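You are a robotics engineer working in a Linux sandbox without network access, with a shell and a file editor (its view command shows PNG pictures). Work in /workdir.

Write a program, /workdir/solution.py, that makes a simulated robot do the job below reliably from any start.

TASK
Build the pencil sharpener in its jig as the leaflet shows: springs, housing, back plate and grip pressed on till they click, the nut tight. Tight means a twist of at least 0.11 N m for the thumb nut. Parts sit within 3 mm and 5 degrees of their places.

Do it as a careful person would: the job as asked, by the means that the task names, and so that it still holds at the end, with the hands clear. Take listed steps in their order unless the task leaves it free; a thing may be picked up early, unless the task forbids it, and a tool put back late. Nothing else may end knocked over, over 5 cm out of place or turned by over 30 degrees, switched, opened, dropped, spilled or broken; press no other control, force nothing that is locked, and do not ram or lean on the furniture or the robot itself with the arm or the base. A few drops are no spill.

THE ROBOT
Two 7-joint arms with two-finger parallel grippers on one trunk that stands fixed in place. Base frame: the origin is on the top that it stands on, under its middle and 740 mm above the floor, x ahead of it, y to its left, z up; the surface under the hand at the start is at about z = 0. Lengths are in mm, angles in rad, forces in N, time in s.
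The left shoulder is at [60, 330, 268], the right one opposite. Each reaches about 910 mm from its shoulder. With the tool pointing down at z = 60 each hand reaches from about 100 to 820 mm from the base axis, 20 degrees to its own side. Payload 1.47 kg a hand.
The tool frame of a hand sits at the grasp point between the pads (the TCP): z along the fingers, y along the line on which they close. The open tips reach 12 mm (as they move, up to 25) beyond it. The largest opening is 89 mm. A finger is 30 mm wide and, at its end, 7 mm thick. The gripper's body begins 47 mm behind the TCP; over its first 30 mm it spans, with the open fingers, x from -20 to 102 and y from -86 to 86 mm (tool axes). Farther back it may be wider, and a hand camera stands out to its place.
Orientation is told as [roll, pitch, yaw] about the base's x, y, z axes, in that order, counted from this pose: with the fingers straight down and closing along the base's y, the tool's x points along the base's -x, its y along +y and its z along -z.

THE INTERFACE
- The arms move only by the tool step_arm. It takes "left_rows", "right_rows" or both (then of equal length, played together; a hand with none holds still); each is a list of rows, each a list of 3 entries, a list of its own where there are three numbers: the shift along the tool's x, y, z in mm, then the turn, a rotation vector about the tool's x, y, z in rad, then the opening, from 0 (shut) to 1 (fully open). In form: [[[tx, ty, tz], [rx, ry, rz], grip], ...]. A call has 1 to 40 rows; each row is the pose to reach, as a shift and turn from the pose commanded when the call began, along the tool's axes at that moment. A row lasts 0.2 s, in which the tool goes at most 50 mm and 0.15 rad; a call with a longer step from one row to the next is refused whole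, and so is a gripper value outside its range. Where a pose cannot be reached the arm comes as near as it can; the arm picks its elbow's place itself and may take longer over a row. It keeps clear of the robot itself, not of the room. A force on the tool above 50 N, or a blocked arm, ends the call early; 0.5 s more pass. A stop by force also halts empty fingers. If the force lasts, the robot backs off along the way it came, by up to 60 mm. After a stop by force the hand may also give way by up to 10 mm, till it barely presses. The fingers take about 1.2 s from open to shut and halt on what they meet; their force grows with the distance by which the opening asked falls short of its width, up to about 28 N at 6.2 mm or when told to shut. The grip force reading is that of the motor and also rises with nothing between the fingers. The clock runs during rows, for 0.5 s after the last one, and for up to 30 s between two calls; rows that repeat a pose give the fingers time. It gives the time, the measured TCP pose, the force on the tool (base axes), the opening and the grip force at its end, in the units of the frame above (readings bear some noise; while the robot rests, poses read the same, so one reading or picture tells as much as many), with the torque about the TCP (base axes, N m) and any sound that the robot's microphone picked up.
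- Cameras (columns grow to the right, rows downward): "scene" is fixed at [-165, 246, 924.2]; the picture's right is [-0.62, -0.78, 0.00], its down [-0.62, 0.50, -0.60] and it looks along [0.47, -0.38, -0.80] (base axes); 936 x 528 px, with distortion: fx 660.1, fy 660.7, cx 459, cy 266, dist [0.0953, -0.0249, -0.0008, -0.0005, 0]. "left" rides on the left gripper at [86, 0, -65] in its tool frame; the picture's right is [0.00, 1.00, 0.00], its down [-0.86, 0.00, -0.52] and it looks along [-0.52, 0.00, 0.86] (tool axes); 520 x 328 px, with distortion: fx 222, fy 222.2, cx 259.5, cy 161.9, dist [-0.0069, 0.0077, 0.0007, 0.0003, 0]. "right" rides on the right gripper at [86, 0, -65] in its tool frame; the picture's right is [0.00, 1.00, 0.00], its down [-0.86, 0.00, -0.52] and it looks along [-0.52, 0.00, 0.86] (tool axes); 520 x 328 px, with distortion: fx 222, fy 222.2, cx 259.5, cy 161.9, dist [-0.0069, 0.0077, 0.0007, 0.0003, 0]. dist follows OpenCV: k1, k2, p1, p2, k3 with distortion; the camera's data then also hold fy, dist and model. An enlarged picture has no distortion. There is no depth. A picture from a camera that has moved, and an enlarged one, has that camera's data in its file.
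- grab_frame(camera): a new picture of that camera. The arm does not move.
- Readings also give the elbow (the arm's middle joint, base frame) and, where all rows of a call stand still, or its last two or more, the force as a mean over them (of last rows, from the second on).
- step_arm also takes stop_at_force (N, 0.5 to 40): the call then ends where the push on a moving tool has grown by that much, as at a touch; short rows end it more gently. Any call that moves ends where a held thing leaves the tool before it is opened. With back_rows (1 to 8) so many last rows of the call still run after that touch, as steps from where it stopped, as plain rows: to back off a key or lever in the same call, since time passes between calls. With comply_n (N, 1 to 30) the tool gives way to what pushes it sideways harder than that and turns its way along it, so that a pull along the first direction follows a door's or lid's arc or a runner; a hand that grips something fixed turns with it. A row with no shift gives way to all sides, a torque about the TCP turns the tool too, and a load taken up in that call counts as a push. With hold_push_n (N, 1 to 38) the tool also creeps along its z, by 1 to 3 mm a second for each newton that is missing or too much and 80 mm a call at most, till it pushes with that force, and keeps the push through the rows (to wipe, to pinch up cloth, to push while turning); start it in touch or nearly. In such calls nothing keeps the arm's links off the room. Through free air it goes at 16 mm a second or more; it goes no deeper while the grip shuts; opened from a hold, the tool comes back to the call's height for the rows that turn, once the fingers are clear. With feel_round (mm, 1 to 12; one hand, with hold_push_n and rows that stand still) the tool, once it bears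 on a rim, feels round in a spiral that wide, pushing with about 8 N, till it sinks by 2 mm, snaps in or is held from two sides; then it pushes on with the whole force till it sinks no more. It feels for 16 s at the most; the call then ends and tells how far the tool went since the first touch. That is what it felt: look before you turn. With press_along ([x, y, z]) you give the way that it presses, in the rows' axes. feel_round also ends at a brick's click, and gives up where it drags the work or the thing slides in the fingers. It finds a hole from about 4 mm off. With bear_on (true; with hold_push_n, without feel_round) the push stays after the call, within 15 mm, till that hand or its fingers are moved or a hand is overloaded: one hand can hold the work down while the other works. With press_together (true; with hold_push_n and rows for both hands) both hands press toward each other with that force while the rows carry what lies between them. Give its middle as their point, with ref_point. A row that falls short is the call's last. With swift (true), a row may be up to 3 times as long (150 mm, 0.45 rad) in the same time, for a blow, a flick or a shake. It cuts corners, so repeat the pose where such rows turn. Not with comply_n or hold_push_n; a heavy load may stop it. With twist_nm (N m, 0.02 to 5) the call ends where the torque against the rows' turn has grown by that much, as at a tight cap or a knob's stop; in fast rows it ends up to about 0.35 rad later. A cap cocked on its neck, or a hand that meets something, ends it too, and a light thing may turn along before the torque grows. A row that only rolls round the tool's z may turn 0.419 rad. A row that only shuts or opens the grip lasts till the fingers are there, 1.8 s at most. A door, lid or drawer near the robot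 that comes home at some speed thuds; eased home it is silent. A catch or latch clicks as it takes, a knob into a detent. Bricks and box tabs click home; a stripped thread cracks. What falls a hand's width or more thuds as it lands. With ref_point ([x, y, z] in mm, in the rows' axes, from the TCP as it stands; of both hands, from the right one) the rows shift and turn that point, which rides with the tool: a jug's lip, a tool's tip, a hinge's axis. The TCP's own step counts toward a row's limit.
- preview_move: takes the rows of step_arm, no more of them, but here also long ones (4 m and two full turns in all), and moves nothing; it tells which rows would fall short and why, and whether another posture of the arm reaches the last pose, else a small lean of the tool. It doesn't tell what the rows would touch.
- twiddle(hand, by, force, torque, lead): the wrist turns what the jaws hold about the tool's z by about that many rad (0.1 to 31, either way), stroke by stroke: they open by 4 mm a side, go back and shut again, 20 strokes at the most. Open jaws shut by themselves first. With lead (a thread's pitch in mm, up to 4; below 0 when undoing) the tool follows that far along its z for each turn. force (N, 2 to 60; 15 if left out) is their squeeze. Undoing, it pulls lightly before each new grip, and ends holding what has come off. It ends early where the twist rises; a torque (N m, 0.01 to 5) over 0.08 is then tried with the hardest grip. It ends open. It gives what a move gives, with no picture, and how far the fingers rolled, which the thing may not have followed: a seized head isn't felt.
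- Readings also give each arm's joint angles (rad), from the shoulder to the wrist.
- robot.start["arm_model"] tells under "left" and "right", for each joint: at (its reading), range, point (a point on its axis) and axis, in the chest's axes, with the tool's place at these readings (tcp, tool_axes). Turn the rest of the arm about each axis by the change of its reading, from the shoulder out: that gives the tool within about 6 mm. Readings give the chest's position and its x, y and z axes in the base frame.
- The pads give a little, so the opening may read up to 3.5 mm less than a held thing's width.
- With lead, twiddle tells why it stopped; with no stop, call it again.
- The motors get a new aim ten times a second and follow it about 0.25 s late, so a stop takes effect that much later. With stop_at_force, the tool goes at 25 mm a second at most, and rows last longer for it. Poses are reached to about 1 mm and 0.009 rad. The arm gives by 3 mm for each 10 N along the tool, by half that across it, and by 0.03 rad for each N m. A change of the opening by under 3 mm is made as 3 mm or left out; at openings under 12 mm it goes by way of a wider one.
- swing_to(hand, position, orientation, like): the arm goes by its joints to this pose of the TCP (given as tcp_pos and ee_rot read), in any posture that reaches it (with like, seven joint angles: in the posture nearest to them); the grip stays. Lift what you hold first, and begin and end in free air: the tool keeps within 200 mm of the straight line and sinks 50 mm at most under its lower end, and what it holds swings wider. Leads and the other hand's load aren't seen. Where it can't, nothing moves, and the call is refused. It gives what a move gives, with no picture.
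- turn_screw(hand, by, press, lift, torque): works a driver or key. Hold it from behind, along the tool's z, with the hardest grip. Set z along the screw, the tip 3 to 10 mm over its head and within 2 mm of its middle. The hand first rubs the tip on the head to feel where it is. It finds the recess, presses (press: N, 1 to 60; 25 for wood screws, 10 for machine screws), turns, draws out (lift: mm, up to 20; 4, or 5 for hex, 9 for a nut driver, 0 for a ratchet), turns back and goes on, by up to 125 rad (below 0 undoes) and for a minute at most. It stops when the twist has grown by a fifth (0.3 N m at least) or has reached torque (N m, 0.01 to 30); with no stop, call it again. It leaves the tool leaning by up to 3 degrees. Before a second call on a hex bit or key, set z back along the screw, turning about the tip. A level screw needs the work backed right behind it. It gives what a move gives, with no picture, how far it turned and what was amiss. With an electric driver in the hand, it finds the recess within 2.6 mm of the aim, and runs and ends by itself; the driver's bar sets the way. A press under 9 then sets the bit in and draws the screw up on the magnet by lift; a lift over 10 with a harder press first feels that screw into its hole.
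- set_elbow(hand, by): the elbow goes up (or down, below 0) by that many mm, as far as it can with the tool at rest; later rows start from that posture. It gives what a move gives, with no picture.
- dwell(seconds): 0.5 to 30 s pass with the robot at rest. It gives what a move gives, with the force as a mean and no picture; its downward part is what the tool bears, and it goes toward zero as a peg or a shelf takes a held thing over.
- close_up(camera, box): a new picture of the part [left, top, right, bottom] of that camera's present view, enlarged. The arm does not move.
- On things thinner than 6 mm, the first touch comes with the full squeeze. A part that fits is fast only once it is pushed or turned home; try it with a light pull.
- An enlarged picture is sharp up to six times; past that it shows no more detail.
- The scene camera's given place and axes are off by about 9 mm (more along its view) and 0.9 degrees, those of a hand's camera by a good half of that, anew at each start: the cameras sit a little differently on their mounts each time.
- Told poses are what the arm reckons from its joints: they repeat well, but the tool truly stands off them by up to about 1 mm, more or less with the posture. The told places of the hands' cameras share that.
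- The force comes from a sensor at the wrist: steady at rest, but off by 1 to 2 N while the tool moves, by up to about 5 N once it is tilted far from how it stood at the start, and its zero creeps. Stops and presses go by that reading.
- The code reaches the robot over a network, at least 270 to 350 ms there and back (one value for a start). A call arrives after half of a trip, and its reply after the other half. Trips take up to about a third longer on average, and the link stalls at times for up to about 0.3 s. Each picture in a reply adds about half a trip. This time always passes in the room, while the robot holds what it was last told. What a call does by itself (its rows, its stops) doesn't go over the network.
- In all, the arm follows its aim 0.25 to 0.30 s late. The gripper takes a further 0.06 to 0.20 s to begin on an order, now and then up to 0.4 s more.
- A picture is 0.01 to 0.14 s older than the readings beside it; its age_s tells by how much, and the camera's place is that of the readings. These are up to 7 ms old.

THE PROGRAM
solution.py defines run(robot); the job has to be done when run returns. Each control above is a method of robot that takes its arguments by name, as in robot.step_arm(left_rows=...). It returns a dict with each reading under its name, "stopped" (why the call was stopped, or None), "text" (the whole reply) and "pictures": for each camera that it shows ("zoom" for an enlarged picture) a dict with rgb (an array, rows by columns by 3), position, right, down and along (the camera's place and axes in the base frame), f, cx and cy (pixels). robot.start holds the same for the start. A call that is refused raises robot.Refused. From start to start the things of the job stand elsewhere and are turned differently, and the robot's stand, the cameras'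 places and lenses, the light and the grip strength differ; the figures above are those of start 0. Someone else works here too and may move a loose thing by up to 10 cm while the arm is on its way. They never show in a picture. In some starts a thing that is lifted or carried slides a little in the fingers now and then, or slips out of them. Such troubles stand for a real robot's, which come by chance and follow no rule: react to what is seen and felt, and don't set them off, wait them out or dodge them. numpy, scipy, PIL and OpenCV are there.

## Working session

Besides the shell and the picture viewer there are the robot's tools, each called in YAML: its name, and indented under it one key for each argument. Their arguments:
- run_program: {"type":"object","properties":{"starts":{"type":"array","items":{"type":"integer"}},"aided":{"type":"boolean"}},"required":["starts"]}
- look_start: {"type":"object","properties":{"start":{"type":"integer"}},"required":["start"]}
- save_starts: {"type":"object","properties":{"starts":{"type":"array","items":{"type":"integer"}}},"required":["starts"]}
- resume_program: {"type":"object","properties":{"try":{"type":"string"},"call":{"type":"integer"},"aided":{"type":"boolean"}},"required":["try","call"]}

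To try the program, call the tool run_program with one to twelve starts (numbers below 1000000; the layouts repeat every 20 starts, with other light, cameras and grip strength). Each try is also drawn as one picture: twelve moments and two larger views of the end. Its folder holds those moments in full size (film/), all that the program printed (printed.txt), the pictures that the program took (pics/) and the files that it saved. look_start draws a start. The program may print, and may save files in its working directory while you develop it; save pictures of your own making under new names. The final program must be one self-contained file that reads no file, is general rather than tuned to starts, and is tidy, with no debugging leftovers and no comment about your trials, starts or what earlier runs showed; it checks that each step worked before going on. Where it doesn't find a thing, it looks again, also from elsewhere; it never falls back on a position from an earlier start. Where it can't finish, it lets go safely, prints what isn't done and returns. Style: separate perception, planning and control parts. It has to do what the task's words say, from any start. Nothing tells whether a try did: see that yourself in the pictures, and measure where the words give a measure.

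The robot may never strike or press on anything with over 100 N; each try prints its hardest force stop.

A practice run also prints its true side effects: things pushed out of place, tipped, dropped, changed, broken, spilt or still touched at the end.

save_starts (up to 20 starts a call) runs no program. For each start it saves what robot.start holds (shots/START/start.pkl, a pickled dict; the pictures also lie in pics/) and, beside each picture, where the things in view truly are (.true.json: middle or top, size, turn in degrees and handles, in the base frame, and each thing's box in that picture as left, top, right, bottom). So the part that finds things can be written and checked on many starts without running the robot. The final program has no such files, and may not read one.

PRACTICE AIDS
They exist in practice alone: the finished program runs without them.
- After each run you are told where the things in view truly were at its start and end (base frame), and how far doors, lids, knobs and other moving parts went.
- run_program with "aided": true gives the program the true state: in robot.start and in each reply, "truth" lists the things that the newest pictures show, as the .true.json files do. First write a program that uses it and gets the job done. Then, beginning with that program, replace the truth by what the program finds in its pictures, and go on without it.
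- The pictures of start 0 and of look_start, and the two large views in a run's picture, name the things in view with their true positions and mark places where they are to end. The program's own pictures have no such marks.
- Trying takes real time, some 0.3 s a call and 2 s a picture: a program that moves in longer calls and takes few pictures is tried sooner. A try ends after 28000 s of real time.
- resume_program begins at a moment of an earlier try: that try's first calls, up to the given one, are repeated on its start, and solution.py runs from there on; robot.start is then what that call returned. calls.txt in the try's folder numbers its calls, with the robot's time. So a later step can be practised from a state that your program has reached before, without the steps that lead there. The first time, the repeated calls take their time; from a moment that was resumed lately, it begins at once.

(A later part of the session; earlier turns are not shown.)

```bash
cd /workdir; cat src/40_plan.py; cat src/15_parts.py
```

```text
# =============================================================================
# Planning
# =============================================================================

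def polar(base, hand):
    """A hand pose about an arm's base: radius, azimuth, height, turn (0 with the camera outermost) and lean."""
    dx, dy = hand[:2, 3] - base
    azimuth, heading = np.arctan2(dy, dx), yaw_of(hand)
    return np.array([np.hypot(dx, dy), azimuth, hand[2, 3], wrap(heading - azimuth - np.pi), lean_of(flat(yaw=-heading) @ hand)])


def from_polar(base, radius, azimuth, z, turn=0.0, lean=0.0):
    return flat(*base, 0, azimuth) @ flat(radius, 0, z, np.pi + turn) @ leaning(lean)


def turned(base, pose, turn):
    """An upright hand at that pose's place, with this turn."""
    return from_polar(base, *polar(base, pose)[:3], turn)


def drawn_back(hand, height):
    return hand @ flat(z=height / hand[2, 2])


def over_table(hand, opening):
    """The hand's pose, raised if any of the hand would be under the table's top."""
    lowest = apply(hand, [(x, 0, box[4]) for box in hand_boxes(opening) for x in box[:2]])[:, 2].min()
    return shifted(hand, dz=max(0.0, TABLE_HEIGHT - lowest))


def finger_tips(hand, opening):
    across = [side * (opening / 2 + thickness) for side in (-1, 1) for thickness in (0, 7)]
    return apply(hand, list(product((-PAD_HALF_WIDTH, PAD_HALF_WIDTH), across, [-finger_reach(opening)])))


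class Kinematics:
    """An arm's joints.  The arm is always kept with its elbow straight above the line from its base to its wrist."""

    FREE = [0, 1, 3, 4, 5, 6]
    SHOULDER, ELBOW, WRIST = 1, 3, 5

    def __init__(self, model, chest):
        self.rest, self.limits = np.array(model["at"]), np.array(model["range"])
        self.points, self.axes = np.add(model["point"], chest), unit(np.array(model["axis"]))
        self.hand = rigid(Rotation.from_matrix(np.transpose(model["tool_axes"]) * TOOL_AXES).as_matrix(), np.add(model["tcp"], chest))
        self.base = self.points[0, :2]

    def chain(self, angles):
        """The hand's pose, and each joint's place and axis."""
        pose, points, axes = np.eye(4), [], []
        for point, axis, turn in zip(self.points, self.axes, Rotation.from_rotvec(self.axes * np.c_[angles - self.rest]).as_matrix()):
            points.append(apply(pose, point))
            axes.append(pose[:3, :3] @ axis)
            pose = pose @ rigid(turn, point - turn @ point)
        return pose @ self.hand, np.array(points), np.array(axes)

    def skeleton(self, angles):
        """Points along the arm from the shoulder to the hand, and lastly the elbow's motor, which stands out to one side."""
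        hand, points, axes = self.chain(angles)
        knots = [*points[[self.SHOULDER, self.ELBOW, self.WRIST]], *apply(hand, [(0, 0, 220), (-60, 0, 80), (0, 0, 30)])]
        return np.vstack([*(np.linspace(a, b, 8) for a, b in zip(knots, knots[1:])), points[self.ELBOW] - 75 * axes[self.ELBOW]])

    def solve(self, goal, overbend=0.0):
        """The joint angles for a hand pose, or None; the elbow may be taken to bend that much beyond its limit."""
        _, azimuth, _, turn, _ = polar(self.base, goal)
        angles = np.array([azimuth * np.sign(self.axes[0, 2]), 0.0, 0.0, 2.0, 0.0, 1.15, 0.0])
        angles[6] = turn * np.sign(self.chain(angles)[2][6, 2])
        for _ in range(40):
            pose, points, axes = self.chain(angles)
            miss = np.r_[goal[:3, 3] - pose[:3, 3], 300 * to_vector(goal @ inverse(pose))[3:]]
            if np.abs(miss).max() < 0.2:
                angles[[4, 6]] = wrap(angles[[4, 6]])
                highest = self.limits[:, 1] + overbend * np.eye(7)[self.ELBOW]
                return angles if ((angles > self.limits[:, 0] + 0.02) & (angles < highest - 0.02)).all() else None
            jacobian = np.c_[np.cross(axes, pose[:3, 3] - points), 300 * axes][self.FREE].T
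            step = jacobian.T @ np.linalg.solve(jacobian @ jacobian.T + 100 * np.eye(6), miss)
            angles[self.FREE] += step / max(1.0, 3 * np.abs(step).max())
        return None


class Obstacles:
    """Points that a hand has to keep away from, given in clouds with a margin each."""

    def __init__(self, clouds):
        self.points = np.vstack([points for points, _ in clouds])
        self.margins = np.concatenate([np.full(len(points), margin) for points, margin in clouds])

    def room(self, boxes, hands, enough=10.0):
        """The least distance beyond the margins from a hand at any of these poses; its boxes are taller than any thing.

        A hand that leans far is tried higher up as well, as it might pass under the points.
        """
        boxes = np.array(boxes)
        low, high = boxes[:, [0, 2, 4]], boxes[:, [1, 3, 4]] + (0, 0, 150)
        least = enough
        for hand in (shifted(hand, dz=dz) for hand in hands for dz in range(0, 1 if tilt_of(hand) < 0.7 else 61, 15)):
            local = apply(inverse(hand), self.points)
            near = np.maximum(low.min(0) - local, local - high.max(0)).max(1) < self.margins + least
            if near.any():
                outside = np.maximum(low - local[near, None], local[near, None] - high).clip(0)
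                gaps = np.linalg.norm(outside, axis=2).min(1)
                least = min(least, float((gaps - self.margins[near] - (gaps == 0)).min()))
            if least < 0:
                break
        return least

    def spare(self, skeleton, radius=55.0):
        """Whether an arm's links between the elbow and the hand keep clear of all but its own shoulder."""
        tall = (self.points[:, 2] > 200) & (np.linalg.norm(self.points[:, :2] - skeleton[0, :2], axis=1) > 100)
        links = skeleton[8:24]
        return bool((np.linalg.norm(links[:, None] - self.points[tall], axis=2) - self.margins[tall] > radius).all())


class Way:
    """From where a hand is to a goal: straight moves up to a height, stops round the arm's base, straight moves down.

    To get past the trunk, the hand may go round in a lane: tucked in or stretched out, at a given radius from the base.
    """

    def __init__(self, arm, goal, height, lane, allowed):
        self.base, self.height, self.lane, self.allowed, self.slow = arm.base, height, lane, allowed, False
        self.rise, self.descent = self.ramp(arm.aim), self.ramp(goal)[::-1]
        first, last = polar(self.base, self.rise[-1]), polar(self.base, self.descent[0])
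        self.places = np.linspace(first, last, 2 + int(abs(last[1] - first[1]) / 1.2))
        if lane:
            self.places = np.array([first, *((lane, *place[1:]) for place in self.places), last])
        self.stops = [from_polar(self.base, *place) for place in self.places]

    def ramp(self, hand):
        """From a pose up to where the arm can swing; very near its base or far from it, the hand backs out the way it points."""
        radius, azimuth, z, turn, lean = polar(self.base, hand)
        height = max(z, self.height)
        lifted = shifted(hand, dz=min(height - z, 120)) if 260 < radius < 670 else drawn_back(hand, min(height - z, 40 if radius < 670 else 20))
        radius, turn = np.clip(polar(self.base, lifted)[0], 260, 700 - 0.4 * height), np.clip(turn, -2.95, 2.95)
        top = from_polar(self.base, radius, azimuth, height, turn, lean if 0 < lean < 0.65 else 0.0)
        return [lifted if self.allowed(lifted) else hand, top]

    def slowed(self, bulge, turn):
        """The same way by close stops for straight moves, bulging to one side; the hand swings to this turn for them, and back."""
        places = np.vstack([self.places[0], *(np.linspace(a, b, 6)[1:] for a, b in zip(self.places, self.places[1:]))])
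        side = unit((self.stops[-1] - self.stops[0])[[1, 0], 3] * (1, -1))
        stops = [turned(self.base, shifted(from_polar(self.base, *place), *bulge * np.sin(angle) * side), turn) @ leaning(place[4])
                 for place, angle in zip(places, np.linspace(0, np.pi, len(places)))]
        way = copy(self)
        way.stops, way.slow = [self.stops[0], *stops, self.stops[-1]], True
        return way

    def risk(self, things, load):
        """Grows with the height, with the length, and most with the stretch on which the part hangs over other things."""
        points = np.array([(stop @ load.held)[:2, 3] for stop in steps_along(self.stops[1:-1], 10, 9)])
        over = things.query(points)[0] < min(load.pick.part.shape.radius, 40) + 12
        return self.height + np.linalg.norm(np.diff(points, axis=0), axis=1) @ (over[1:] + 0.15)


@dataclass
class Pick:
    """A way to take a part; turn is that between the part as it lies and its look-alike that the grasp refers to."""
    arm: object
    part: Part
    grasp: Grasp
    turn: float
    to_fit: bool
    cost: float

    def hand(self, pose):
        return pose @ flat(yaw=self.turn) @ self.grasp.hand

    def hover(self, pose, top):
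        """The hand drawn back from its grasp, with the tips well over that height."""
        hand = self.hand(pose)
        return drawn_back(hand, top + 25 - finger_tips(hand, self.grasp.width)[:, 2].min())


@dataclass
class Load:
    """A part in a hand: how it was taken, its pose in the hand's frame then and now, and how often it was tried in its seat.

    doubt is how much lower it may hang if the camera has lost track of it.  bumped tells that it met something over the table.
    """
    pick: Pick
    taken: np.ndarray
    held: np.ndarray
    tries: int = 0
    doubt: float = 0.0
    bumped: bool = False

    @property
    def ready(self):
        """Whether the part is held as it has to be to be fitted.  The spindle can't stand on the table, and is fitted as it is held."""
        if self.pick.part is SPINDLE:
            return tilt_of(SPINDLE.stance(self.held)) < 0.3
        slide = self.held @ self.pick.grasp.hand
        spot = inverse(self.pick.grasp.hand) @ flat(self.pick.grasp.x, self.pick.grasp.y, self.pick.grasp.tip)
        askew = self.doubt or tilt_of(slide) > 0.1 or distance(slide @ spot, spot) > 3.5
        return self.pick.to_fit and self.tries < 2 and not askew

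    @property
    def pose(self):
        return self.pick.arm.pose @ self.held

    @property
    def box(self):
        corners = apply(self.held, self.pick.part.shape.corners)
        (x0, y0, z0), (x1, y1, _) = corners.min(0), corners.max(0)
        return x0, x1, y0, y1, z0 - self.doubt

    def hand_for(self, pose):
        """The hand's pose that brings the part there; the hand stays upright unless the part has tipped in it."""
        return pose @ inverse(self.held if tilt_of(self.held) > 0.03 else upright(self.held))


def awkwardness(part, grasp):
    """The cost of a grasp on a standing part.  The more the pads' edge slants, the higher up it crosses the part's middle."""
    missed = (PAD_HALF_WIDTH - grasp.aside) * np.tan(grasp.lean)
    return (0.7 * (grasp.width < 10) + 3 * grasp.lean + (grasp.gape - 12) / 150
            + max(0.0, missed - 1.5) / 2 + 2 * max(0.0, grasp.tip + missed + 2.5 - part.shape.height))


def rescues(part, pose):
    """Grasps for a part that has fallen over; the more upright and gently it can be set down, the less they cost."""
    ways, costs, floor = [], [], max(TABLE_HEIGHT, part.shape.heights(pose).min())

    def frames(spot):
        return [inverse(pose) @ flat(*spot[:2, 3], z, yaw_of(spot)) for z in sorted({max(floor, spot[2, 3] - depth) for depth in (14, 6)})]

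    for waist in part.waists:
        spot = pose @ flat(waist.x, waist.y, waist.tip, waist.yaw)
        if abs(spot[2, 1]) < 0.27:
            ways += [Grasp(0, 0, 0.6, waist.width, 0, aside, lean, gape, frame) for frame in frames(spot) for gape in (12, 5)
                     for lean, aside in ((-1.1, -16), (0.47, 13), (0.65, 13), (0, 0), (0, 13), (0, -13))]
    if part.turns == ROUND and abs(pose[2, 2]) < 0.2:
        lengthwise = frames(pose @ from_vector([0, 0, part.shape.height / 2, np.pi / 2, 0, 0]))[0]
        ways += [Grasp(0, 0, 0.6, part.shape.height, yaw, aside, 0, 8, lengthwise) for yaw in (0, np.pi) for aside in (0, 14, -14)]
    for grasp in ways:
        stance = part.stance(inverse(grasp.hand))
        drop = distance(over_table(stance @ grasp.hand, grasp.width), stance @ grasp.hand)
        costs.append(2 * tilt_of(stance) + drop / 10 - grasp.gape / 10 + (pose @ grasp.frame)[2, 3] / 10)
    return list(zip(ways, np.subtract(costs, min(costs, default=0))))


class Planner:
    """Chooses grasps, ways, places to look from and places to set a part down."""

    # Lean, aside and gape of a grasp.  Wide open, the fingers reach farther round the robot's base.
    SLANTS = ([(lean, aside, 12) for lean, aside in ((0, 0), (0.15, 8), (0.3, 12), (0.45, 13), (0.6, 14), (0.3, 7), (0.36, 4), (0.4, 1))]
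              + [(0.5, aside, gape) for aside in (12, 10.5, 9, 8, 7, 6, 4.5, 3, 1, -1) for gape in (45, 90)]
              + [(0.3, 2, 90), (0.25, -2, 90)])
    MOST_TURN, OVERBEND = 2.85, 0.135

    def __init__(self, world, builder, helper):
        self.world, self.builder, self.helper = world, builder, helper
        self.refused, self.bumps, self.parking, self.parked = [], [], {}, {}
        for arm in (builder, helper):
            self.choose_parking(arm)

    def choose_parking(self, arm):
        """Finds a pose high up and inside the work area for an arm to wait in."""
        for azimuth in (0, 0.4, -0.4, 0.8, -0.8):
            self.parking[arm] = from_polar(arm.base, 260, azimuth, 600)
            self.parked[arm] = arm.joints.skeleton(arm.joints.solve(self.parking[arm]))
            if self.world.holds(self.parked[arm]):
                return

    def obstacles(self, arm, margin=0.0, without=()):
        """The things on the table, the robot's stand, and the other arm where it is parked."""
        clouds = [(apply(pose, shape.tops), margin) for shape, pose in self.world.bodies(*without)]
        clouds += [(apply(pose, shape.tops), 0.0) for shape, pose in self.world.stand]
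        return Obstacles(clouds + [(self.parked[self.helper if arm is self.builder else self.builder], 60.0)])

    def has_room(self, arm, angles, obstacles):
        """Whether the elbow and the hand stay inside the work area, and the links clear of the obstacles."""
        skeleton = arm.joints.skeleton(angles)
        return self.world.holds(skeleton) and obstacles.spare(skeleton)

    def keeps_off_walls(self, arm, hand):
        angles = arm.joints.solve(hand, self.OVERBEND)
        return angles is None or self.world.holds(arm.joints.skeleton(angles))

    def can_stand(self, arm, hand, overbend=0.0):
        angles = arm.joints.solve(hand, overbend)
        return angles is not None and self.has_room(arm, angles, self.obstacles(arm, without=self.world.poses))

    def reaches(self, arm, hand, opening=30.0):
        """Near its base an arm gets a little farther in than its usual posture allows; the finger tips are kept off the bases."""
        if any(np.linalg.norm(finger_tips(hand, opening) - (*each.base, 58), axis=1).min() < 82 for each in self.parked):
< truncated lines 286-485 >
...de(-29.5, -23.5, -20, 20, 10, 15.5, "grey", 1.0, 1.5)
    for side in (1, -1):
        shape.box(-38, -14, side * 45, side * 67, 0, 3, "dark")
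        shape.guide(6, 22, side * 23.5, side * 35.5, 10, 22.5, "grey", 1.0, 1.5)
        shape.guide(23.5, 29.5, side * 16, side * 22, 10, 15.5, "grey", 1.0, 1.5)
        for x0, x1, y0, y1 in ((-78, -66, 29.5, 35.5), (6, 18, 29.5, 35.5), (-88.5, -82.5, 12, 24), (30.5, 34.5, 16, 22)):
            shape.guide(x0, x1, side * y0, side * y1, 10, 28, "brass", 1.0, 2.0)
    return shape


def block_shape():
    shape = Shape(1.5)
    shape.box(-100, 100, -25, 25, 0, 12, "wood", corners=(4.4, 4.4), bevel=0.5)
    return shape


def chuck_shape():
    shape = Shape(1.0)
    shape.box(-23, 23, -23, 23, 0, 12, "brass", corners=(7.5, 7.5), bevel=0.7, holes=[circle(0, 0, 5.5)])
    shape.arc(0, 0, 11.5, 5.5, side=-1)
    for side, (x, y) in zip((1, -1), RODS):
        shape.pin(x, y, 2.5, 12, 46, "steel", 1.5)
        shape.box(23, 40, side * 5, side * 13, 0, 10, "cream", bevel=1, weight=0.5)
    return shape


def front_plate_shape():
    shape = Shape(1.0)
    window, bores = (-75.5, -32.5, -23.5, 23.5), [(0, 0, 4.55)] + [(x, y, 3.1) for x, y in RODS]
    shape.box(*BODY, 0, 8, "teal", BODY_CORNERS, [rectangle(*window)] + [circle(*bore) for bore in bores], bevel=0.5)
    for z in (0, 8):
        shape.rim(*window, z, side=-1)
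        for x, y, r in bores:
            shape.arc(x, y, z, r, side=-1)
    shape.cylinder(0, 0, 11, 8, 12.5, "teal", bore=8.4)
    for x, y in POSTS:
        shape.cylinder(x, y, 4, 8, 48, "teal")
        shape.pin(x, y, 2, 48, 58, "teal", 1.2)
    for lip in ((-21, 9, 24, 25.6), (-21, 9, -25.6, -24), (25, 26.6, -9, 9), (-78.6, -77, -9, 9)):
        shape.box(*lip, 8, 12, "teal", bevel=0.6, weight=0.4)
    return shape


def spring_shape():
    shape = Shape(0.5)
    shape.cylinder(0, 0, 5, 0.6, 20, "steel", weight=0.4, foot=1)
    shape.cylinder(0, 0, 5, 20, 29, "black")
    return shape


def drawer_shape():
    shape = Shape(1.0)
    shape.solid(rectangle(-21, 21, -23, 23), 0, 54, "clear", clear=True)
    for z, inset, weight in ((2, 0, 1.0), (52, 0, 0.7), (54, 1, 0.7)):
        shape.rim(inset - 21, 21 - inset, inset - 23, 23 - inset, z, weight=weight)
    shape.uprights(-21, 21, -23, 23, 2, 52, weight=0.6)
    for side in (1, -1):
        shape.line((21, side * 20, 3), (21, side * 20, 51), (1, 0, 0))
        shape.line((side * 20, -22, 0), (side * 20, 22, 0), (side, 0, 0))
    shape.solid(rectangle(12.1, 16.3, -19.8, 19.8), 54, 54.1, "red")
    shape.rim(12.1, 16.3, -19.8, 19.8, 54.1, weight=2)
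    return shape


def sleeve_shape(radius, height, bore, colour):
    shape = Shape(0.5)
    shape.cylinder(0, 0, radius, 0, height, colour, bore=bore, bevel=0.4)
    return shape


def spindle_shape():
    shape = Shape(0.5)
    shape.cylinder(0, 0, 3.5, 2, 10, "steel")
    shape.cylinder(0, 0, 8, 10, 15, "steel")
    shape.box(6.5, 14.8, -4.5, 4.5, 10.5, 14.3, "steel")
    shape.pin(ROLLER_ORBIT, 0, 2, 14.3, 40, "steel", 1.2)
    shape.cylinder(0, 0, 4, 15, 65, "steel")
    shape.box(-2.8, 2.8, -2.8, 2.8, 65, 71, "steel", weight=2, foot=1)
    shape.pin(0, 0, 2.5, 72, 84, "steel", 1.5, taper=1)
    return shape


def roller_shape():
    shape = Shape(0.5)
    shape.cylinder(0, 0, 6, 0, 22, "steel", weight=0.4)
    shape.solid(circle(0, 0, 5), 22, 28, "brass", [circle(0, 0, 2.3)])
    shape.arc(0, 0, 28, 2.3, side=-1, weight=3)
    return shape


def ring_gear_shape():
    shape = Shape(0.8)
    shape.solid(circle(0, 0, 21), 0, 8, "cream", [circle(0, 0, 15.5)])
    shape.flanks(0, 0, 21, 0, 8)
    for z, weight in ((0, 0.5), (8, 1.0)):
        shape.arc(0, 0, z, 21, weight=weight)
    for x, y in POSTS:
        shape.cylinder(x, y, 4.7, 0, 8, "cream", bore=2.4, weight=2)
    return shape


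def housing_shape():
    shape = Shape(1.5)
    inside, corners = (-79, 27, -26, 26), (1.4, 10.5)
    shape.box(*BODY, 0, 52, "red", BODY_CORNERS, [rectangle(*inside, corners)])
    for z in (0, 52):
        shape.rim(*inside, z, corners, side=-1)
    return shape


def back_plate_shape():
    shape = Shape(1.2)
    shape.box(*BODY, 3, 11, "teal", BODY_CORNERS, [circle(0, 0, 4.6)], bevel=0.6)
    shape.arc(0, 0, 11, 4.6, side=-1, weight=2)
    return shape


def crank_shape():
    shape = Shape(0.6)
    taper = np.arcsin((9 - 6) / CRANK_LENGTH)
    ends = [(0, 9, -np.pi / 2 - taper, np.pi + 2 * taper), (-CRANK_LENGTH, 6, np.pi / 2 + taper, np.pi - 2 * taper)]
    outline = [(x + r * np.cos(a), r * np.sin(a)) for x, r, start, sweep in ends for a in start + np.linspace(0, sweep, 12)]
    shape.solid(np.array(outline), 0, 8, "steel", [rectangle(-3.2, 3.2, -3.2, 3.2)])
    for z in (0, 8):
        for x, r, start, sweep in ends:
            shape.arc(x, 0, z, r, start, sweep)
        shape.line((*outline[11], z), (*outline[12], z), (0, 1, 0.5))
        shape.line((*outline[23], z), (*outline[0], z), (0, -1, 0.5))
    for x, r, _, _ in ends:
        shape.flanks(x, 0, r, 0, 8)
    shape.rim(-3.2, 3.2, -3.2, 3.2, 8, side=-1, weight=2.5)
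    shape.pin(-CRANK_LENGTH, 0, 2.5, 8, 24, "steel", 1.5)
    return shape


def grip_shape():
    shape = Shape(0.5)
    shape.cylinder(0, 0, 7.6, 0, 16.7, "cream", foot=1)
    for r, high in ((8.6, 20), (6.5, 25)):
        shape.solid(circle(0, 0, r), 19, high, "cream")
        shape.arc(0, 0, high, r)
    return shape


def nut_shape():
    shape = Shape(0.6)
    shape.cylinder(0, 0, 12, 4, 13, "brass", weight=0.5)
    shape.arc(0, 0, 13, 2.8, side=-1, weight=3)
    shape.solid(circle(0, 0, 6.8), 0, 4, "brass", [circle(0, 0, 2.8)])
    shape.arc(0, 0, 0, 6.8)
    shape.arc(0, 0, 0, 2.8, side=-1, weight=2)
    return shape


def leaflet_shape():
    """A white sheet on a board that leans back towards x."""
    shape = Shape(4.0)
    foot, top, half = np.array([-97.5, 0, 5]), np.array([52, 0, 263]), np.array([0, 210, 0])
    for side, end in ((-1, foot), (1, top)):
        shape.line(foot + side * half, top + side * half, (0, side, 0))
        shape.line(end - half, end + half, side * unit(top - foot))
    stairs = np.linspace(foot, top, 21)
    for (x0, _, z0), (x1, _, z1) in zip(stairs, stairs[1:]):
        shape.solid(rectangle(x0, x1 + 4, -210, 210), z0 - 5, z1, "white", clear=True)
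    return shape


def arm_base_shape():
    shape = Shape(2.0)
    shape.solid(circle(0, 0, 63), 0, 10, "white")
    for low, high in ((0, 30), (30, 60), (60, 100), (100, 150), (150, 210)):
        shape.solid(circle(0, 0, 47), low, high, "white")
    shape.solid(circle(0, 0, 60), 210, 320, "white")
    return shape


def trunk_shape():
    shape = Shape(2.0)
    for low, high in ((0, 20), (20, 60)):
        shape.solid(circle(0, 0, 50), low, high, "dark")
    shape.solid(rectangle(-50, 75, -25, 25), 85, 118, "dark")
    shape.solid(circle(-75, 0, 36), 85, 125, "dark")
    for low in range(120, 720, 40):
        shape.solid(circle(-0.3 * (low - 100), 0, 25), low, low + 40, "dark")
    return shape


FULL_OPENING = 88.8
PAD_HALF_WIDTH = 16.0
TOOL_AXES = np.array([-1.0, 1.0, -1.0])


def finger_reach(opening):
    """How far the tips lie beyond the TCP; the fingers swing on links."""
    return float(np.sqrt(55 ** 2 - (opening / 2 - 8.93) ** 2) - 30.04)


def finger_boxes(opening):
    """The fingers as boxes (x0, x1, y0, y1, z0) in the hand's frame."""
    tip, gap = -finger_reach(opening), opening / 2
    finger = [(-16, 16, gap, gap + 7, tip), (-8, 8, gap + 7, gap + 14, tip + 8), (-18, 18, gap, gap + 30, tip + 41),
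              (-20, 20, gap, gap + 42, tip + 55), (-9, 9, gap, gap + 52, tip + 61)]
    return finger + [(x0, x1, -y1, -y0, z) for x0, x1, y0, y1, z in finger]


def hand_boxes(opening):
    body = [(-24, 24, -53, 53, 48), (-38, 38, -53, 53, 75), (0, 64, -22, 22, 80), (-48, 48, -48, 48, 130)]
    return finger_boxes(opening) + body + [(-104, 0, -40, 40, 67), (-122, 0, -40, 40, 84)]


def fingers_shape(opening):
    """What the fingers hide from the hand's own camera."""
    shape = Shape()
    for x0, x1, y0, y1, z in finger_boxes(opening):
        shape.solid(rectangle(x0, x1, y0, y1), z, 80, "black")
    return shape


@dataclass
class Grasp:
    """Where the fingers take a part: a spot on it, the height of the tips, its width there and the hand's heading.

    aside puts the spot that far towards the camera's edge of the pads.  The hand leans about the lower corners of its tips.
    gape is how much wider than the part the fingers are opened.  All this is told in the part's frame, or in one set in it.
    """
    x: float
    y: float
    tip: float
    width: float
    yaw: float
    aside: float = 0.0
    lean: float = 0.0
    gape: float = 12.0
    frame: np.ndarray = field(default_factory=flat)

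    @property
    def hand(self):
        """The hand's pose in the part's frame."""
        edge = np.copysign(PAD_HALF_WIDTH, self.lean)
        corner = flat(self.x, self.y, self.tip, self.yaw) @ flat(self.aside - edge) @ leaning(self.lean)
        return self.frame @ corner @ flat(edge, 0, finger_reach(self.width))

    @property
    def opening(self):
        return min(self.width + self.gape, FULL_OPENING)

    @property
    def squeeze(self):
        """The opening asked for to hold the part: enough for the full force, but not to catch a slipping part by a pin."""
        return self.width - 10 if self.width >= 24 else 0.0


def grasps(x, y, tip, width, yaw=np.pi, ways=2, aside=0.0):
    return [Grasp(x, y, tip, width, yaw + i * 2 * np.pi / ways, aside) for i in range(ways)]


@dataclass(eq=False)
class Part:
    """A thing on the table, and for the sharpener's parts how it is taken and fitted.

    turns: in how many ways it looks the same when turned.  seat: its place in the jig's frame.
    halts: the heights above the seat at which it is lined up, each with the part that it has to meet.
    grasps: how it is held to be fitted, best first.  handles: how else it may be held to be moved.
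    rest: the height above the seat at which it comes to a stop, or is let go if the fingers have no room lower down.
    leeway: how much higher it may stop and still count as in.
    peek: how far the hand stands back along its x at a halt, so that the part doesn't hide what it has to meet.
    touch: the force at which its last descent is stopped.
    sure: the score from which on a search counts as having found it.  sure_fallen: the same for a close look after a fall.
    leans: between which angles the hand may lean as it puts the part down.
    """
    name: str
    shape: Shape
    turns: int = 1
    seat: np.ndarray = None
    halts: list = ()
    grasps: list = ()
    handles: list = ()
    rest: float = 0.0
    leeway: float = 1.4
    slides_home: bool = False
    clicks: bool = False
    peek: float = 0.0
    touch: float = 5.0
    sure: float = 0.55
    sure_fallen: float = 0.6
    leans: tuple = (-1.2, 0.7)

    @property
    def waists(self):
        """Where it is taken when it has fallen over; a round part near the top of its widest stretch."""
        if self.turns == ROUND:
            top = max(self.shape.prisms, key=lambda prism: (prism.corner_max[0], prism.high)).high
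            return grasps(0, 0, top - 5, self.grasps[0].width, ways=12)
        return [replace(grasp, tip=grasp.tip + 10) for grasp in (*self.handles, *self.grasps)]

    def stance(self, held):
        """How it is set down by a hand that holds it so and has no heading: as near to upright as the hand can lean."""
        x, y, z = held[:3, :3] @ self.shape.rests[:, 2, :3].T
        leans = np.arctan2(x, z)
        too_far = (np.abs(y) > 0.35) | (leans != leans.clip(*self.leans))
        costs = 10 * too_far - self.shape.rests[:, 2, 2] + (np.abs(y) + np.abs(leans)) / 10
        return self.shape.on_table(leaning(leans[costs.argmin()]) @ held)


CRANK_SAG = 0.16
TRUNK, ARM_BASE = trunk_shape(), arm_base_shape()
JIG = Part("jig", jig_shape(), seat=flat(), sure=0.22)
BLOCK = Part("pegged block", block_shape())
LEAFLET = Part("leaflet", leaflet_shape())
CHUCK = Part("chuck", chuck_shape(), 1, flat(0, 0, 10), [(21, JIG)], grasps(-11.75, 0, 3, 46),
             grasps(*RODS[0], 20, 5, ways=12) + grasps(*RODS[1], 20, 5, ways=12))
FRONT = Part("front plate", front_plate_shape(), 1, flat(0, 0, 22.5), [(38, JIG)], grasps(-20, 0, 2, 58),
             grasps(*POSTS[0], 28, 8, ways=12) + grasps(*POSTS[1], 28, 8, ways=12))
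SPRINGS = [Part(f"spring {i + 1}", spring_shape(), ROUND, flat(x, y, 30.5), [(30, CHUCK)], grasps(0, 0, 20, 10, 0.75 * np.pi),
                rest=2.2, clicks=True) for i, (x, y) in enumerate(RODS)]
BUSH = Part("bush", sleeve_shape(8, 14, 4.05, "brass"), ROUND, flat(0, 0, 30.5), [(48, FRONT), (8, FRONT)],
            grasps(0, 0, 8, 16, 1.25 * np.pi, aside=12.7), grasps(0, 0, 2, 16, ways=1), rest=1.5, slides_home=True, touch=1.5)
DRAWER = Part("drawer", drawer_shape(), 1, flat(-54, 0, 22.5), [(16, FRONT)], grasps(0, 0, 32, 46),
              grasps(0, 0, 32, 42, np.pi / 2), sure=0.42, sure_fallen=0.4)
SPINDLE = Part("spindle", spindle_shape(), 1, flat(0, 0, 34.5, np.pi), [(14, BUSH)], grasps(0, 0, 46, 8, 0),
               grasps(0, 0, 50, 8, ways=12), leeway=6, sure_fallen=0.4, leans=(-0.4, 0.7))
ROLLER = Part("roller", roller_shape(), ROUND, flat(-ROLLER_ORBIT, 0, 49.5), [(29, SPINDLE)], grasps(0, 0, 20, 12),
              rest=13, slides_home=True, peek=3)
RING = Part("ring gear", ring_gear_shape(), 2, flat(0, 0, 70.5), [(14, FRONT)], grasps(0, 0, 2, 42, 0.75 * np.pi),
            [Grasp(0, 0, 1.5, 42, 0.75 * np.pi + turn) for turn in (0, -0.3, 0.3, -0.55, 0.55)] + [Grasp(0, 0, 1.5, 56, np.pi / 4)])
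HOUSING = Part("housing", housing_shape(), 1, flat(0, 0, 30.5), [(56, FRONT), (8, FRONT)], grasps(-26, 0, 36, 58),
               grasps(-80.5, 0, 36, 3, np.pi / 2) + grasps(28.5, 0, 36, 3, np.pi / 2), rest=1.4, clicks=True)
BACK = Part("back plate", back_plate_shape(), 1, flat(0, 0, 79.5), [(41, SPINDLE), (7, HOUSING)], grasps(-22, 0, 4.5, 58),
            rest=0.7, clicks=True)
COLLAR = Part("collar", sleeve_shape(9, 8, 4.85, "black"), ROUND, flat(0, 0, 90.5), [(32, SPINDLE)], grasps(0, 0, 2, 18, ways=4),
              grasps(0, 0, 0.6, 18, ways=1), peek=8)
CRANK = Part("crank", crank_shape(), 1, flat(0, 0, 99.5), [(23, SPINDLE)], grasps(-8, 0, 2, 18),
             grasps(-CRANK_LENGTH, 0, 10, 5, ways=24), peek=8)
NUT = Part("thumb nut", nut_shape(), ROUND, flat(0, 0, 107.5), [(15, SPINDLE)], grasps(0, 0, 5, 24, ways=4),
           grasps(0, 0, 0.8, 24, ways=1), rest=5, peek=12, touch=3)
GRIP = Part("grip", grip_shape(), ROUND, flat(-CRANK_LENGTH, 0, 107.5), [(20, CRANK)], grasps(0, 0, 10, 17, ways=4),
            rest=0.9, clicks=True, peek=6, sure=0.38)
STEPS = [CHUCK, FRONT, *SPRINGS, BUSH, DRAWER, SPINDLE, ROLLER, RING, HOUSING, BACK, COLLAR, CRANK, NUT, GRIP]
PEGS = {SPINDLE: flat(-70, 0, 2), ROLLER: flat(-15, 0, 12), SPRINGS[0]: flat(30, 0, 12), SPRINGS[1]: flat(75, 0, 12)}
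TURNING = [SPINDLE, ROLLER, CRANK, NUT, GRIP]
```

```bash
cd /workdir; sed -n 283,473p src/40_plan.py; cat src/36_fallen.py
```

```text
    def reaches(self, arm, hand, opening=30.0):
        """Near its base an arm gets a little farther in than its usual posture allows; the finger tips are kept off the bases."""
        if any(np.linalg.norm(finger_tips(hand, opening) - (*each.base, 58), axis=1).min() < 82 for each in self.parked):
            return False
        if any(arm is who and distance(hand, pose) < 12 and np.trace(hand @ inverse(pose)) > 3.995 for who, pose in self.refused):
            return False
        return abs(polar(arm.base, hand)[3]) < self.MOST_TURN and self.can_stand(arm, hand, self.OVERBEND)

    def can_shut(self, hand, width):
        """Whether the finger tips, which come forward as they shut, stay off the arms' feet: squares that bulge in front."""
        tips = np.vstack([finger_tips(hand, width)[:, :2] - each.base for each in self.parked])
        return np.abs(tips).max(1).min() > 51 and np.linalg.norm(tips - (16, 0), axis=1).min() > 55

    def route(self, arm, goal, boxes, ready, load):
        """A clear way to a pose, or None.  An empty hand takes the lowest one; a part is carried low and over bare table.

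        The hand fills the boxes up to the last stop, and the ready ones from there on.
        """
        obstacles, lowest = self.obstacles(arm, 12.0), min(box[4] for box in boxes + ready)
        levels = (60, 100, 150, 220, 290)[0 if load else 1:] if LEAFLET in self.world.poses else (290,)
        ways = [Way(arm, goal, level - lowest, lane, partial(self.keeps_off_walls, arm)) for lane in (0, 185, 235, 400) for level in levels]
        if load:
            things = cKDTree(obstacles.points[:, :2])
            slow = [way.slowed(bulge, turn) for way in ways for turn in way.places[[-1, 0], 3]
                    for bulge in ([0] if way.lane else (0, 40, -40, 80, -80, 120, -120))]
            ways = sorted(slow, key=lambda way: (way.lane > 0, way.risk(things, load))) + ways
        cramped = []
        for way in ways:
            descent = way.descent[:1] + steps_along(way.descent, 30, 0.3)
            if obstacles.room(ready, descent) > 0 and self.can_swing(arm, way.stops, boxes, obstacles):
                if obstacles.room(boxes, steps_along(way.rise, 30, 0.3)) > 0:
                    return way
                cramped.append(way)
        return max(cramped, key=lambda way: way.height, default=None)

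    def can_swing(self, arm, stops, boxes, obstacles):
        """Whether the arm keeps clear as it goes by its joints from one of these poses to the next."""
        if obstacles.room(boxes, stops) <= 0:
            return False
        postures = [arm.joints.solve(stop) for stop in stops]
        if any(angles is None for angles in postures):
            return False
        passed = [angles for a, b in zip(postures, postures[1:]) for angles in np.linspace(a, b, 3 + int(np.abs(b - a).max() / 0.12))[1:]]
        return (obstacles.room(boxes, (arm.joints.chain(angles)[0] for angles in passed)) > 0
                and all(self.has_room(arm, angles, obstacles) for angles in passed[::-2]))

    def options(self, part, pose, to_fit):
        """All ways to take a part: by the builder as it has to be held to be fitted, or else by either arm in any way."""
        arms = [self.builder] if part is SPINDLE else [self.builder, self.helper]
        turns = np.arange(part.turns) * 2 * np.pi / part.turns
        if part.turns == ROUND:
            turns += polar(self.builder.base, pose)[1] - yaw_of(pose)
        if tilt_of(pose) > 0.6:
            turns, holds = [0.0], [] if to_fit else [(arm, grasp, cost) for grasp, cost in rescues(part, pose) for arm in arms]
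        elif to_fit or part is SPINDLE:
            seat = self.world.frame @ part.seat
            usable = [grasp for grasp in part.grasps if self.reaches(self.builder, seat @ grasp.hand)]
            holds = [(self.builder, grasp, 0.8 * rank) for rank, grasp in enumerate(usable[:1] if part.turns > 1 else usable)]
        else:
            own = [*part.handles, *part.grasps] if part.turns == 1 else part.handles or part.grasps[:1]
            grasps = [replace(grasp, lean=lean, aside=aside, gape=gape) for grasp in own for lean, aside, gape in self.SLANTS]
            holds = [(arm, grasp, awkwardness(part, grasp)) for arm in arms for grasp in grasps]
        picks = [Pick(arm, part, grasp, turn, to_fit, cost) for arm, grasp, cost in holds for turn in turns]
        for pick in picks:
            hand = pick.hand(pose)
            pick.cost += 0.25 * abs(polar(pick.arm.base, hand)[3]) + 3 * (pick.arm is self.helper)
            pick.cost += sum(0.8 for arm, refused in self.refused if arm is pick.arm and distance(refused, hand) < 70)
            pick.cost += sum(1.5 for bump in self.bumps if distance(bump, hand) < 25 and abs(bump[:3, 1] @ hand[:3, 1]) > 0.98)
        return sorted(picks, key=lambda pick: pick.cost)

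    def best_pick(self, part, pose, to_fit):
        """The cheapest way to take a part at that pose, a tight one costing more; None if there is none."""
        obstacles = {arm: self.obstacles(arm, without=[part]) for arm in (self.builder, self.helper)}
        itself = Obstacles([(apply(pose, points), 0.0) for points in (part.shape.tops, part.shape.corners)])
        best = None
        for pick in self.options(part, pose, to_fit):
            if best and pick.cost > best.cost:
                break
            boxes, hands = hand_boxes(pick.grasp.opening), [pick.hand(pose), pick.hover(pose, part.shape.heights(pose).max())]
            room = obstacles[pick.arm].room(boxes, hands)
            pick.cost += 0.3 * max(0.0, 8 - room)
            if (room > 2 and (not best or pick.cost < best.cost) and itself.room(boxes, hands[:1]) > 1
                    and distance(over_table(hands[0], pick.grasp.width), hands[0]) < 0.5
                    and self.can_shut(hands[0], pick.grasp.width) and self.reaches(pick.arm, hands[0], pick.grasp.opening)
                    and self.keeps_off_walls(pick.arm, hands[1])):
                best = pick
        return best

    def pick(self, part):
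        pose = self.world.poses[part]
        return self.best_pick(part, pose, True) or self.best_pick(part, pose, False)

    def ahead(self, part):
        """The planner for the time when this part's turn has come."""
        later = copy(self)
        later.world = self.world.foreseen(part)
        return later

    def hemmed_in(self, part):
        """Whether a part that stands by the builder's base is much easier to take now than with more built next to it."""
        if self.world.holder(part) is BLOCK or distance_across(self.world.poses.get(part, self.world.frame), flat(*self.builder.base)) > 150:
            return False
        now, later = self.pick(part), self.ahead(part).pick(part)
        return now is not None and (later is None or later.cost > now.cost + 1)

    def first_to_take(self, part):
        """The part itself, or one to be moved first: one that will be hemmed in, or one that leaves no room for the fingers."""
        world, later = self.world, STEPS[STEPS.index(part) + 1:]
        first = next(filter(self.hemmed_in, later), None)
        if first or self.pick(part):
            return first or part
        for other in later:
            if other in world.poses and distance_across(world.poses[other], world.poses[part]) < other.shape.radius + 100:
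                without = copy(self)
                without.world = copy(world)
                without.world.poses = {thing: pose for thing, pose in world.poses.items() if thing is not other}
                if world.holder(other) is other and without.pick(part) and self.pick(other):
                    return other
        return part

    def spots(self, load):
        """Hand poses at which to set the held part down so that the builder can take it well; near and roomy ones first."""
        arm, part, table = load.pick.arm, load.pick.part, self.world.table
        obstacles = self.obstacles(arm)
        taken = cKDTree(np.vstack([obstacles.points[obstacles.points[:, 2] < 130, :2], *(bump[:2, 3] for bump in self.bumps)]))
        cells = grid(table.min(0), table.max(0), 20)
        radii = np.linalg.norm(cells - self.builder.base, axis=1)
        apart = np.min([np.linalg.norm(cells - pose[:2, 3], axis=1) for _, pose in self.world.stand], axis=0)
        room = taken.query(cells)[0]
        usable = (Delaunay(table).find_simplex(cells) >= 0) & (radii > 235) & (radii < 640) & (apart > 170) & (room > 25)
        costs = np.linalg.norm(cells - arm.aim[:2, 3], axis=1) - 6 * room.clip(0, 25 + part.shape.radius)
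        stance, later = flat(yaw=yaw_of(arm.aim)) @ part.stance(load.held), self.ahead(part)
        middle = apply(stance, part.shape.corners).mean(0)[:2]
        for dearest, count in ((0.65, 60), (3.0, 300)):
            for cell, eighth in product(cells[usable][np.argsort(costs[usable])[:count]], (0, 1, -1, 2, -2, 3, -3, 4)):
                pose = flat(*cell, 0, eighth * np.pi / 4) @ flat(*-middle) @ stance
                hand = over_table(load.hand_for(pose), load.pick.grasp.width)
                if (taken.query(apply(pose, part.shape.tops)[:, :2])[0].min() > 15
                        and obstacles.room(hand_boxes(load.pick.grasp.width + 12), [hand]) > 6 and self.reaches(arm, hand)):
                    again = later.best_pick(part, pose, tilt_of(pose) < 0.6)
                    if again and again.cost < dearest:
                        yield hand

    def viewpoints(self, cells, wanted):
        """Poses from which the builder's camera sees most of the wanted cells of the table, best first."""
        arm, options = self.builder, []
        focal, centre, _ = arm.lens
        bodies = self.world.stand + self.world.bodies(LEAFLET, *STEPS)
        for radius, azimuth in ((r, a) for r in (290, 400, 520) for a in np.arange(-2.4, 2.5, 0.4)):
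            for turn in (-2.4, -1.2, 0.0, 1.2, 2.4):
                hand = from_polar(arm.base, radius, azimuth, Arm.LOOKOUT_HEIGHT, turn)
                if (apply(inverse(self.world.frame), hand[:3, 3]) < (*World.AREA[1] + 50, np.inf)).all():
                    camera = hand @ arm.mount
                    local = apply(inverse(camera), cells)
                    pixels = centre + focal * local[:, :2] / np.maximum(local[:, 2:], 1.0)
                    seen = ((pixels > (15, 15)) & (pixels < (505, 225))).all(1) & (np.linalg.norm(local, axis=1) < 640)
                    seen[seen] = ~hidden(cells[seen], camera[:3, 3], bodies)
                    options.append((hand, seen))
        return [hand for hand, seen in sorted(options, key=lambda option: -wanted[option[1]].sum())]

    def open_places(self, arm):
        """Poses with much room round them, for a hand that finds no way on from where it is."""
        azimuth, turn = polar(arm.base, self.parking[arm])[1], np.clip(polar(arm.base, arm.aim)[3], -2.8, 2.8)
        return [from_polar(arm.base, radius, azimuth, z, turn) for z in (220, 330) for radius in (300, 400)]

    def views_round(self, arm, place):
        """For each of three sides, the poses from which an arm's camera can look at a place, near ones first."""
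        radius, azimuth = polar(arm.base, place)[:2]
        return [[from_polar(arm.base, max(radius, 240), azimuth + aside, z, turn) for z in (190, 250) for aside in (0, -0.25, 0.25)]
                for turn in (0.0, -1.9, 1.9)]

    def calibration_views(self, arm):
        """Poses round the jig that show it from all sides."""
        above = self.world.frame @ flat(-21, 0, max(160, self.world.top + 50), np.pi)
        return [above @ flat(0, side) for side in (-130, 130)] + [turned(arm.base, above, turn) for turn in (-2.3, -0.75, 0.8, 2.35)]

    def crank_stop(self):
        """The helper's way to where its shut fingers lie in the crank's path, and the turn and angle of a stroke clear of it."""
        frame, helper = self.world.frame, self.helper
        for azimuth, lift in product((1.48, 1.1, 1.85, 0.7), (60, 0, 120)):
            stop = frame @ flat(yaw=azimuth) @ flat(39, 0, 100) @ leaning(-1.2) @ flat(z=finger_reach(0), yaw=-np.pi / 2)
            way = [shifted(stop @ flat(z=90), dz=lift), stop @ flat(z=90), stop]
            obstacles = self.obstacles(helper, 5.0, [JIG, *self.world.fitted])
            if (all(self.can_stand(helper, pose) for pose in way)
                    and self.can_swing(helper, [helper.aim, way[0]], hand_boxes(0), obstacles)):
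                towards = wrap(yaw_of(frame) + azimuth - polar(self.builder.base, frame)[1])
                first, last = max((towards - 1.1, -2.8), (2.8, towards + 1.1), key=lambda span: span[0] - span[1])
                return way, first, min(2.2, first - last)
        return None


class StrayEdges:
    """The edges in a view's mask that no known body explains: for eight directions, how far each pixel is from the nearest one."""

    def __init__(self, view, mask, known):
        gx, gy, light = view.slopes(1.0)
        doubled = (gx * gx - gy * gy).sum(2) + 2j * (gx * gy).sum(2)
        edges = (np.abs(doubled) > (0.025 * light) ** 2) & (mask > 0)
        traces = [EdgeTrace(view, shape, pose, known, 0) for shape, pose in known]
        pixels = np.vstack([trace.pixels for trace in traces]).round().astype(int)
        normals = np.vstack([trace.normals for trace in traces]) @ (1, 1j)
        self.view, self.gaps = view, np.zeros((8, *edges.shape), np.float32)
        for gaps, turn in zip(self.gaps, np.exp(-0.25j * np.pi * np.arange(8))):
            explained = np.zeros(edges.shape, np.uint8)
            explained[tuple(pixels[np.abs(np.angle(normals ** 2 * turn)) < 1.4].T[::-1])] = 1
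            stray = edges & (np.abs(np.angle(doubled * turn)) < 0.6) & (cv2.dilate(explained, np.ones((9, 9))) == 0)
            gaps[:] = cv2.distanceTransform(np.uint8(~stray), cv2.DIST_L2, 3)
        self.pixels = np.argwhere(self.gaps.min(0) == 0)[:, ::-1]

    def match(self, edges, poses, width):
        """For each pose: the weight of the edge points that fall near stray edges, and of those that are in view."""
        points, tangents, _, radius, weights = (column.astype(np.float32) for column in edges)
        near = self.view.contains(self.view.project(apply_all(poses, points.mean(0))), -40)
        local = (inverse(self.view.pose) @ poses[near]).astype(np.float32).transpose(0, 2, 1)
        places = points @ local[:, :3, :3] + local[:, 3:, :3]
        normals = unit(np.cross(tangents @ local[:, :3, :3], places))
        places += radius[:, None] * normals
        scale = self.view.focal / np.maximum(places[..., 2:], 1.0)
        column, row = (self.view.centre + scale * places[..., :2]).clip(0, self.view.size - 1).round().astype(int).T
        direction = np.round(np.arctan2(normals[..., 1], normals[..., 0]) * 8 / np.pi).astype(int).T % 8
        sums = np.zeros((2, len(poses)))
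        sums[:, near] = weights @ np.exp(-self.gaps[direction, row, column] / (width * scale.T[0])), weights @ self.view.clear[row, column]
        return sums

    def scatter(self, part, levels, random, count):
        """Random poses in which a part rests at one of these levels, aslant if above the table, and touches a stray edge."""
        level, rests = random.choice(levels, count), part.shape.rests
        stances = rests[(random.normal((0, 0, 0.5), 1, (count, 3)) @ rests[:, 2, :3].T).argmax(1)]
        poses = (from_vector(np.outer(level > 3, (0, 0, 0, 1, 1, 0)) * random.normal(0, 0.25, (count, 6)))
                 @ from_vector(np.outer(random.uniform(-np.pi, np.pi, count), (0, 0, 0, 0, 0, 1))) @ stances)
        poses[:, 2, 3] += level
        touching = apply_all(poses, random.choice(part.shape.edges[0], count))
        poses[:, :3, 3] += self.view.onto_plane(random.choice(self.pixels, count), touching[:, 2:]) - touching
        return poses


def fallen_guesses(strays, part, levels):
    """Rough poses for a part that may lie in any way: many random ones climb towards the stray edges, and the best are kept."""
    shape, random, free = part.shape, np.random.default_rng(0), float(max(levels) > 3)
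    usable = np.flatnonzero((shape.edges[3] < 1) | ~shape.edges[2].any(1))
    edges = [column[usable[np.linspace(0, len(usable) - 1, 90).astype(int)]] for column in shape.edges]
    size, total = np.ptp(shape.corners, axis=0).max(), sum(len(stray.pixels) for stray in strays)

    def scores(poses, width):
        near, seen = np.sum([stray.match(edges, poses, width) for stray in strays], 0)
        return near / np.maximum(seen, (1 + free) * edges[4].sum())

    widths = np.geomspace(1 + size / 25, 0.6, 16)
    seeds = [stray.scatter(part, levels, random, 1 + 10000 * len(stray.pixels) // total) for stray in strays * 6]
    poses = np.vstack(seeds)[np.argsort(-np.concatenate([scores(batch, widths[0]) for batch in seeds]))[:400]]
    for width in widths:
        tries = np.repeat(poses, 16, 0)
        steps = from_vector(random.normal(0, width, (len(tries), 6)) * (1, 1, free, 2 * free / size, 2 * free / size, 2 / size))
        steps[::16] = np.eye(4)
        centres = apply_all(tries, shape.middle)
        steps[:, :3, 3] += centres - apply_all(steps[:, :3, :3] @ np.eye(3, 4), centres)
        tries = steps @ tries
        tries[:, 2, 3] -= (tries[:, 2, :3] @ shape.corners.T + tries[:, 2, 3:]).min(1).clip(None, 0)
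        rating = scores(tries, width).reshape(-1, 16)
        poses = tries[16 * np.arange(len(poses)) + rating.argmax(1)][np.argsort(-rating.max(1))]
    guesses = []
    for pose in poses:
        if all(np.abs(apply(pose - other, [(0, 0, 0), (0, 0, size)])).max() > size / 3 for other in guesses):
            guesses.append(pose)
    return guesses[:10]


def search_fallen(strays, part, levels, known):
    """The best fit for a part that may lie in any way at one of these levels over the table, among the known bodies.

    Above the table a fit is freer to match anything, and counts a little less; so does one that is upside down.
    """
    shape, slack = part.shape, 2.0 if max(levels) > 3 else 0.3
    views, strays = [stray.view for stray in strays], [stray for stray in strays if len(stray.pixels)]

    def fitted(pose):
        fit = examine(views, shape, pose, part.turns, known, slack)
        share = share_in_view(views, shape, fit.pose, known) * (shape.heights(fit.pose).min() > -1.5)
        return replace(fit, score=fit.score * min(1.0, 1.6 * share) * (1 - 0.04 * slack - 0.03 * (tilt_of(fit.pose) > 2.6)))

    best = best_of(map(fitted, fallen_guesses(strays, part, levels) if strays else []))
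    return best_of([best, *map(fitted, look_alikes(shape, best.pose, part.turns))])
```

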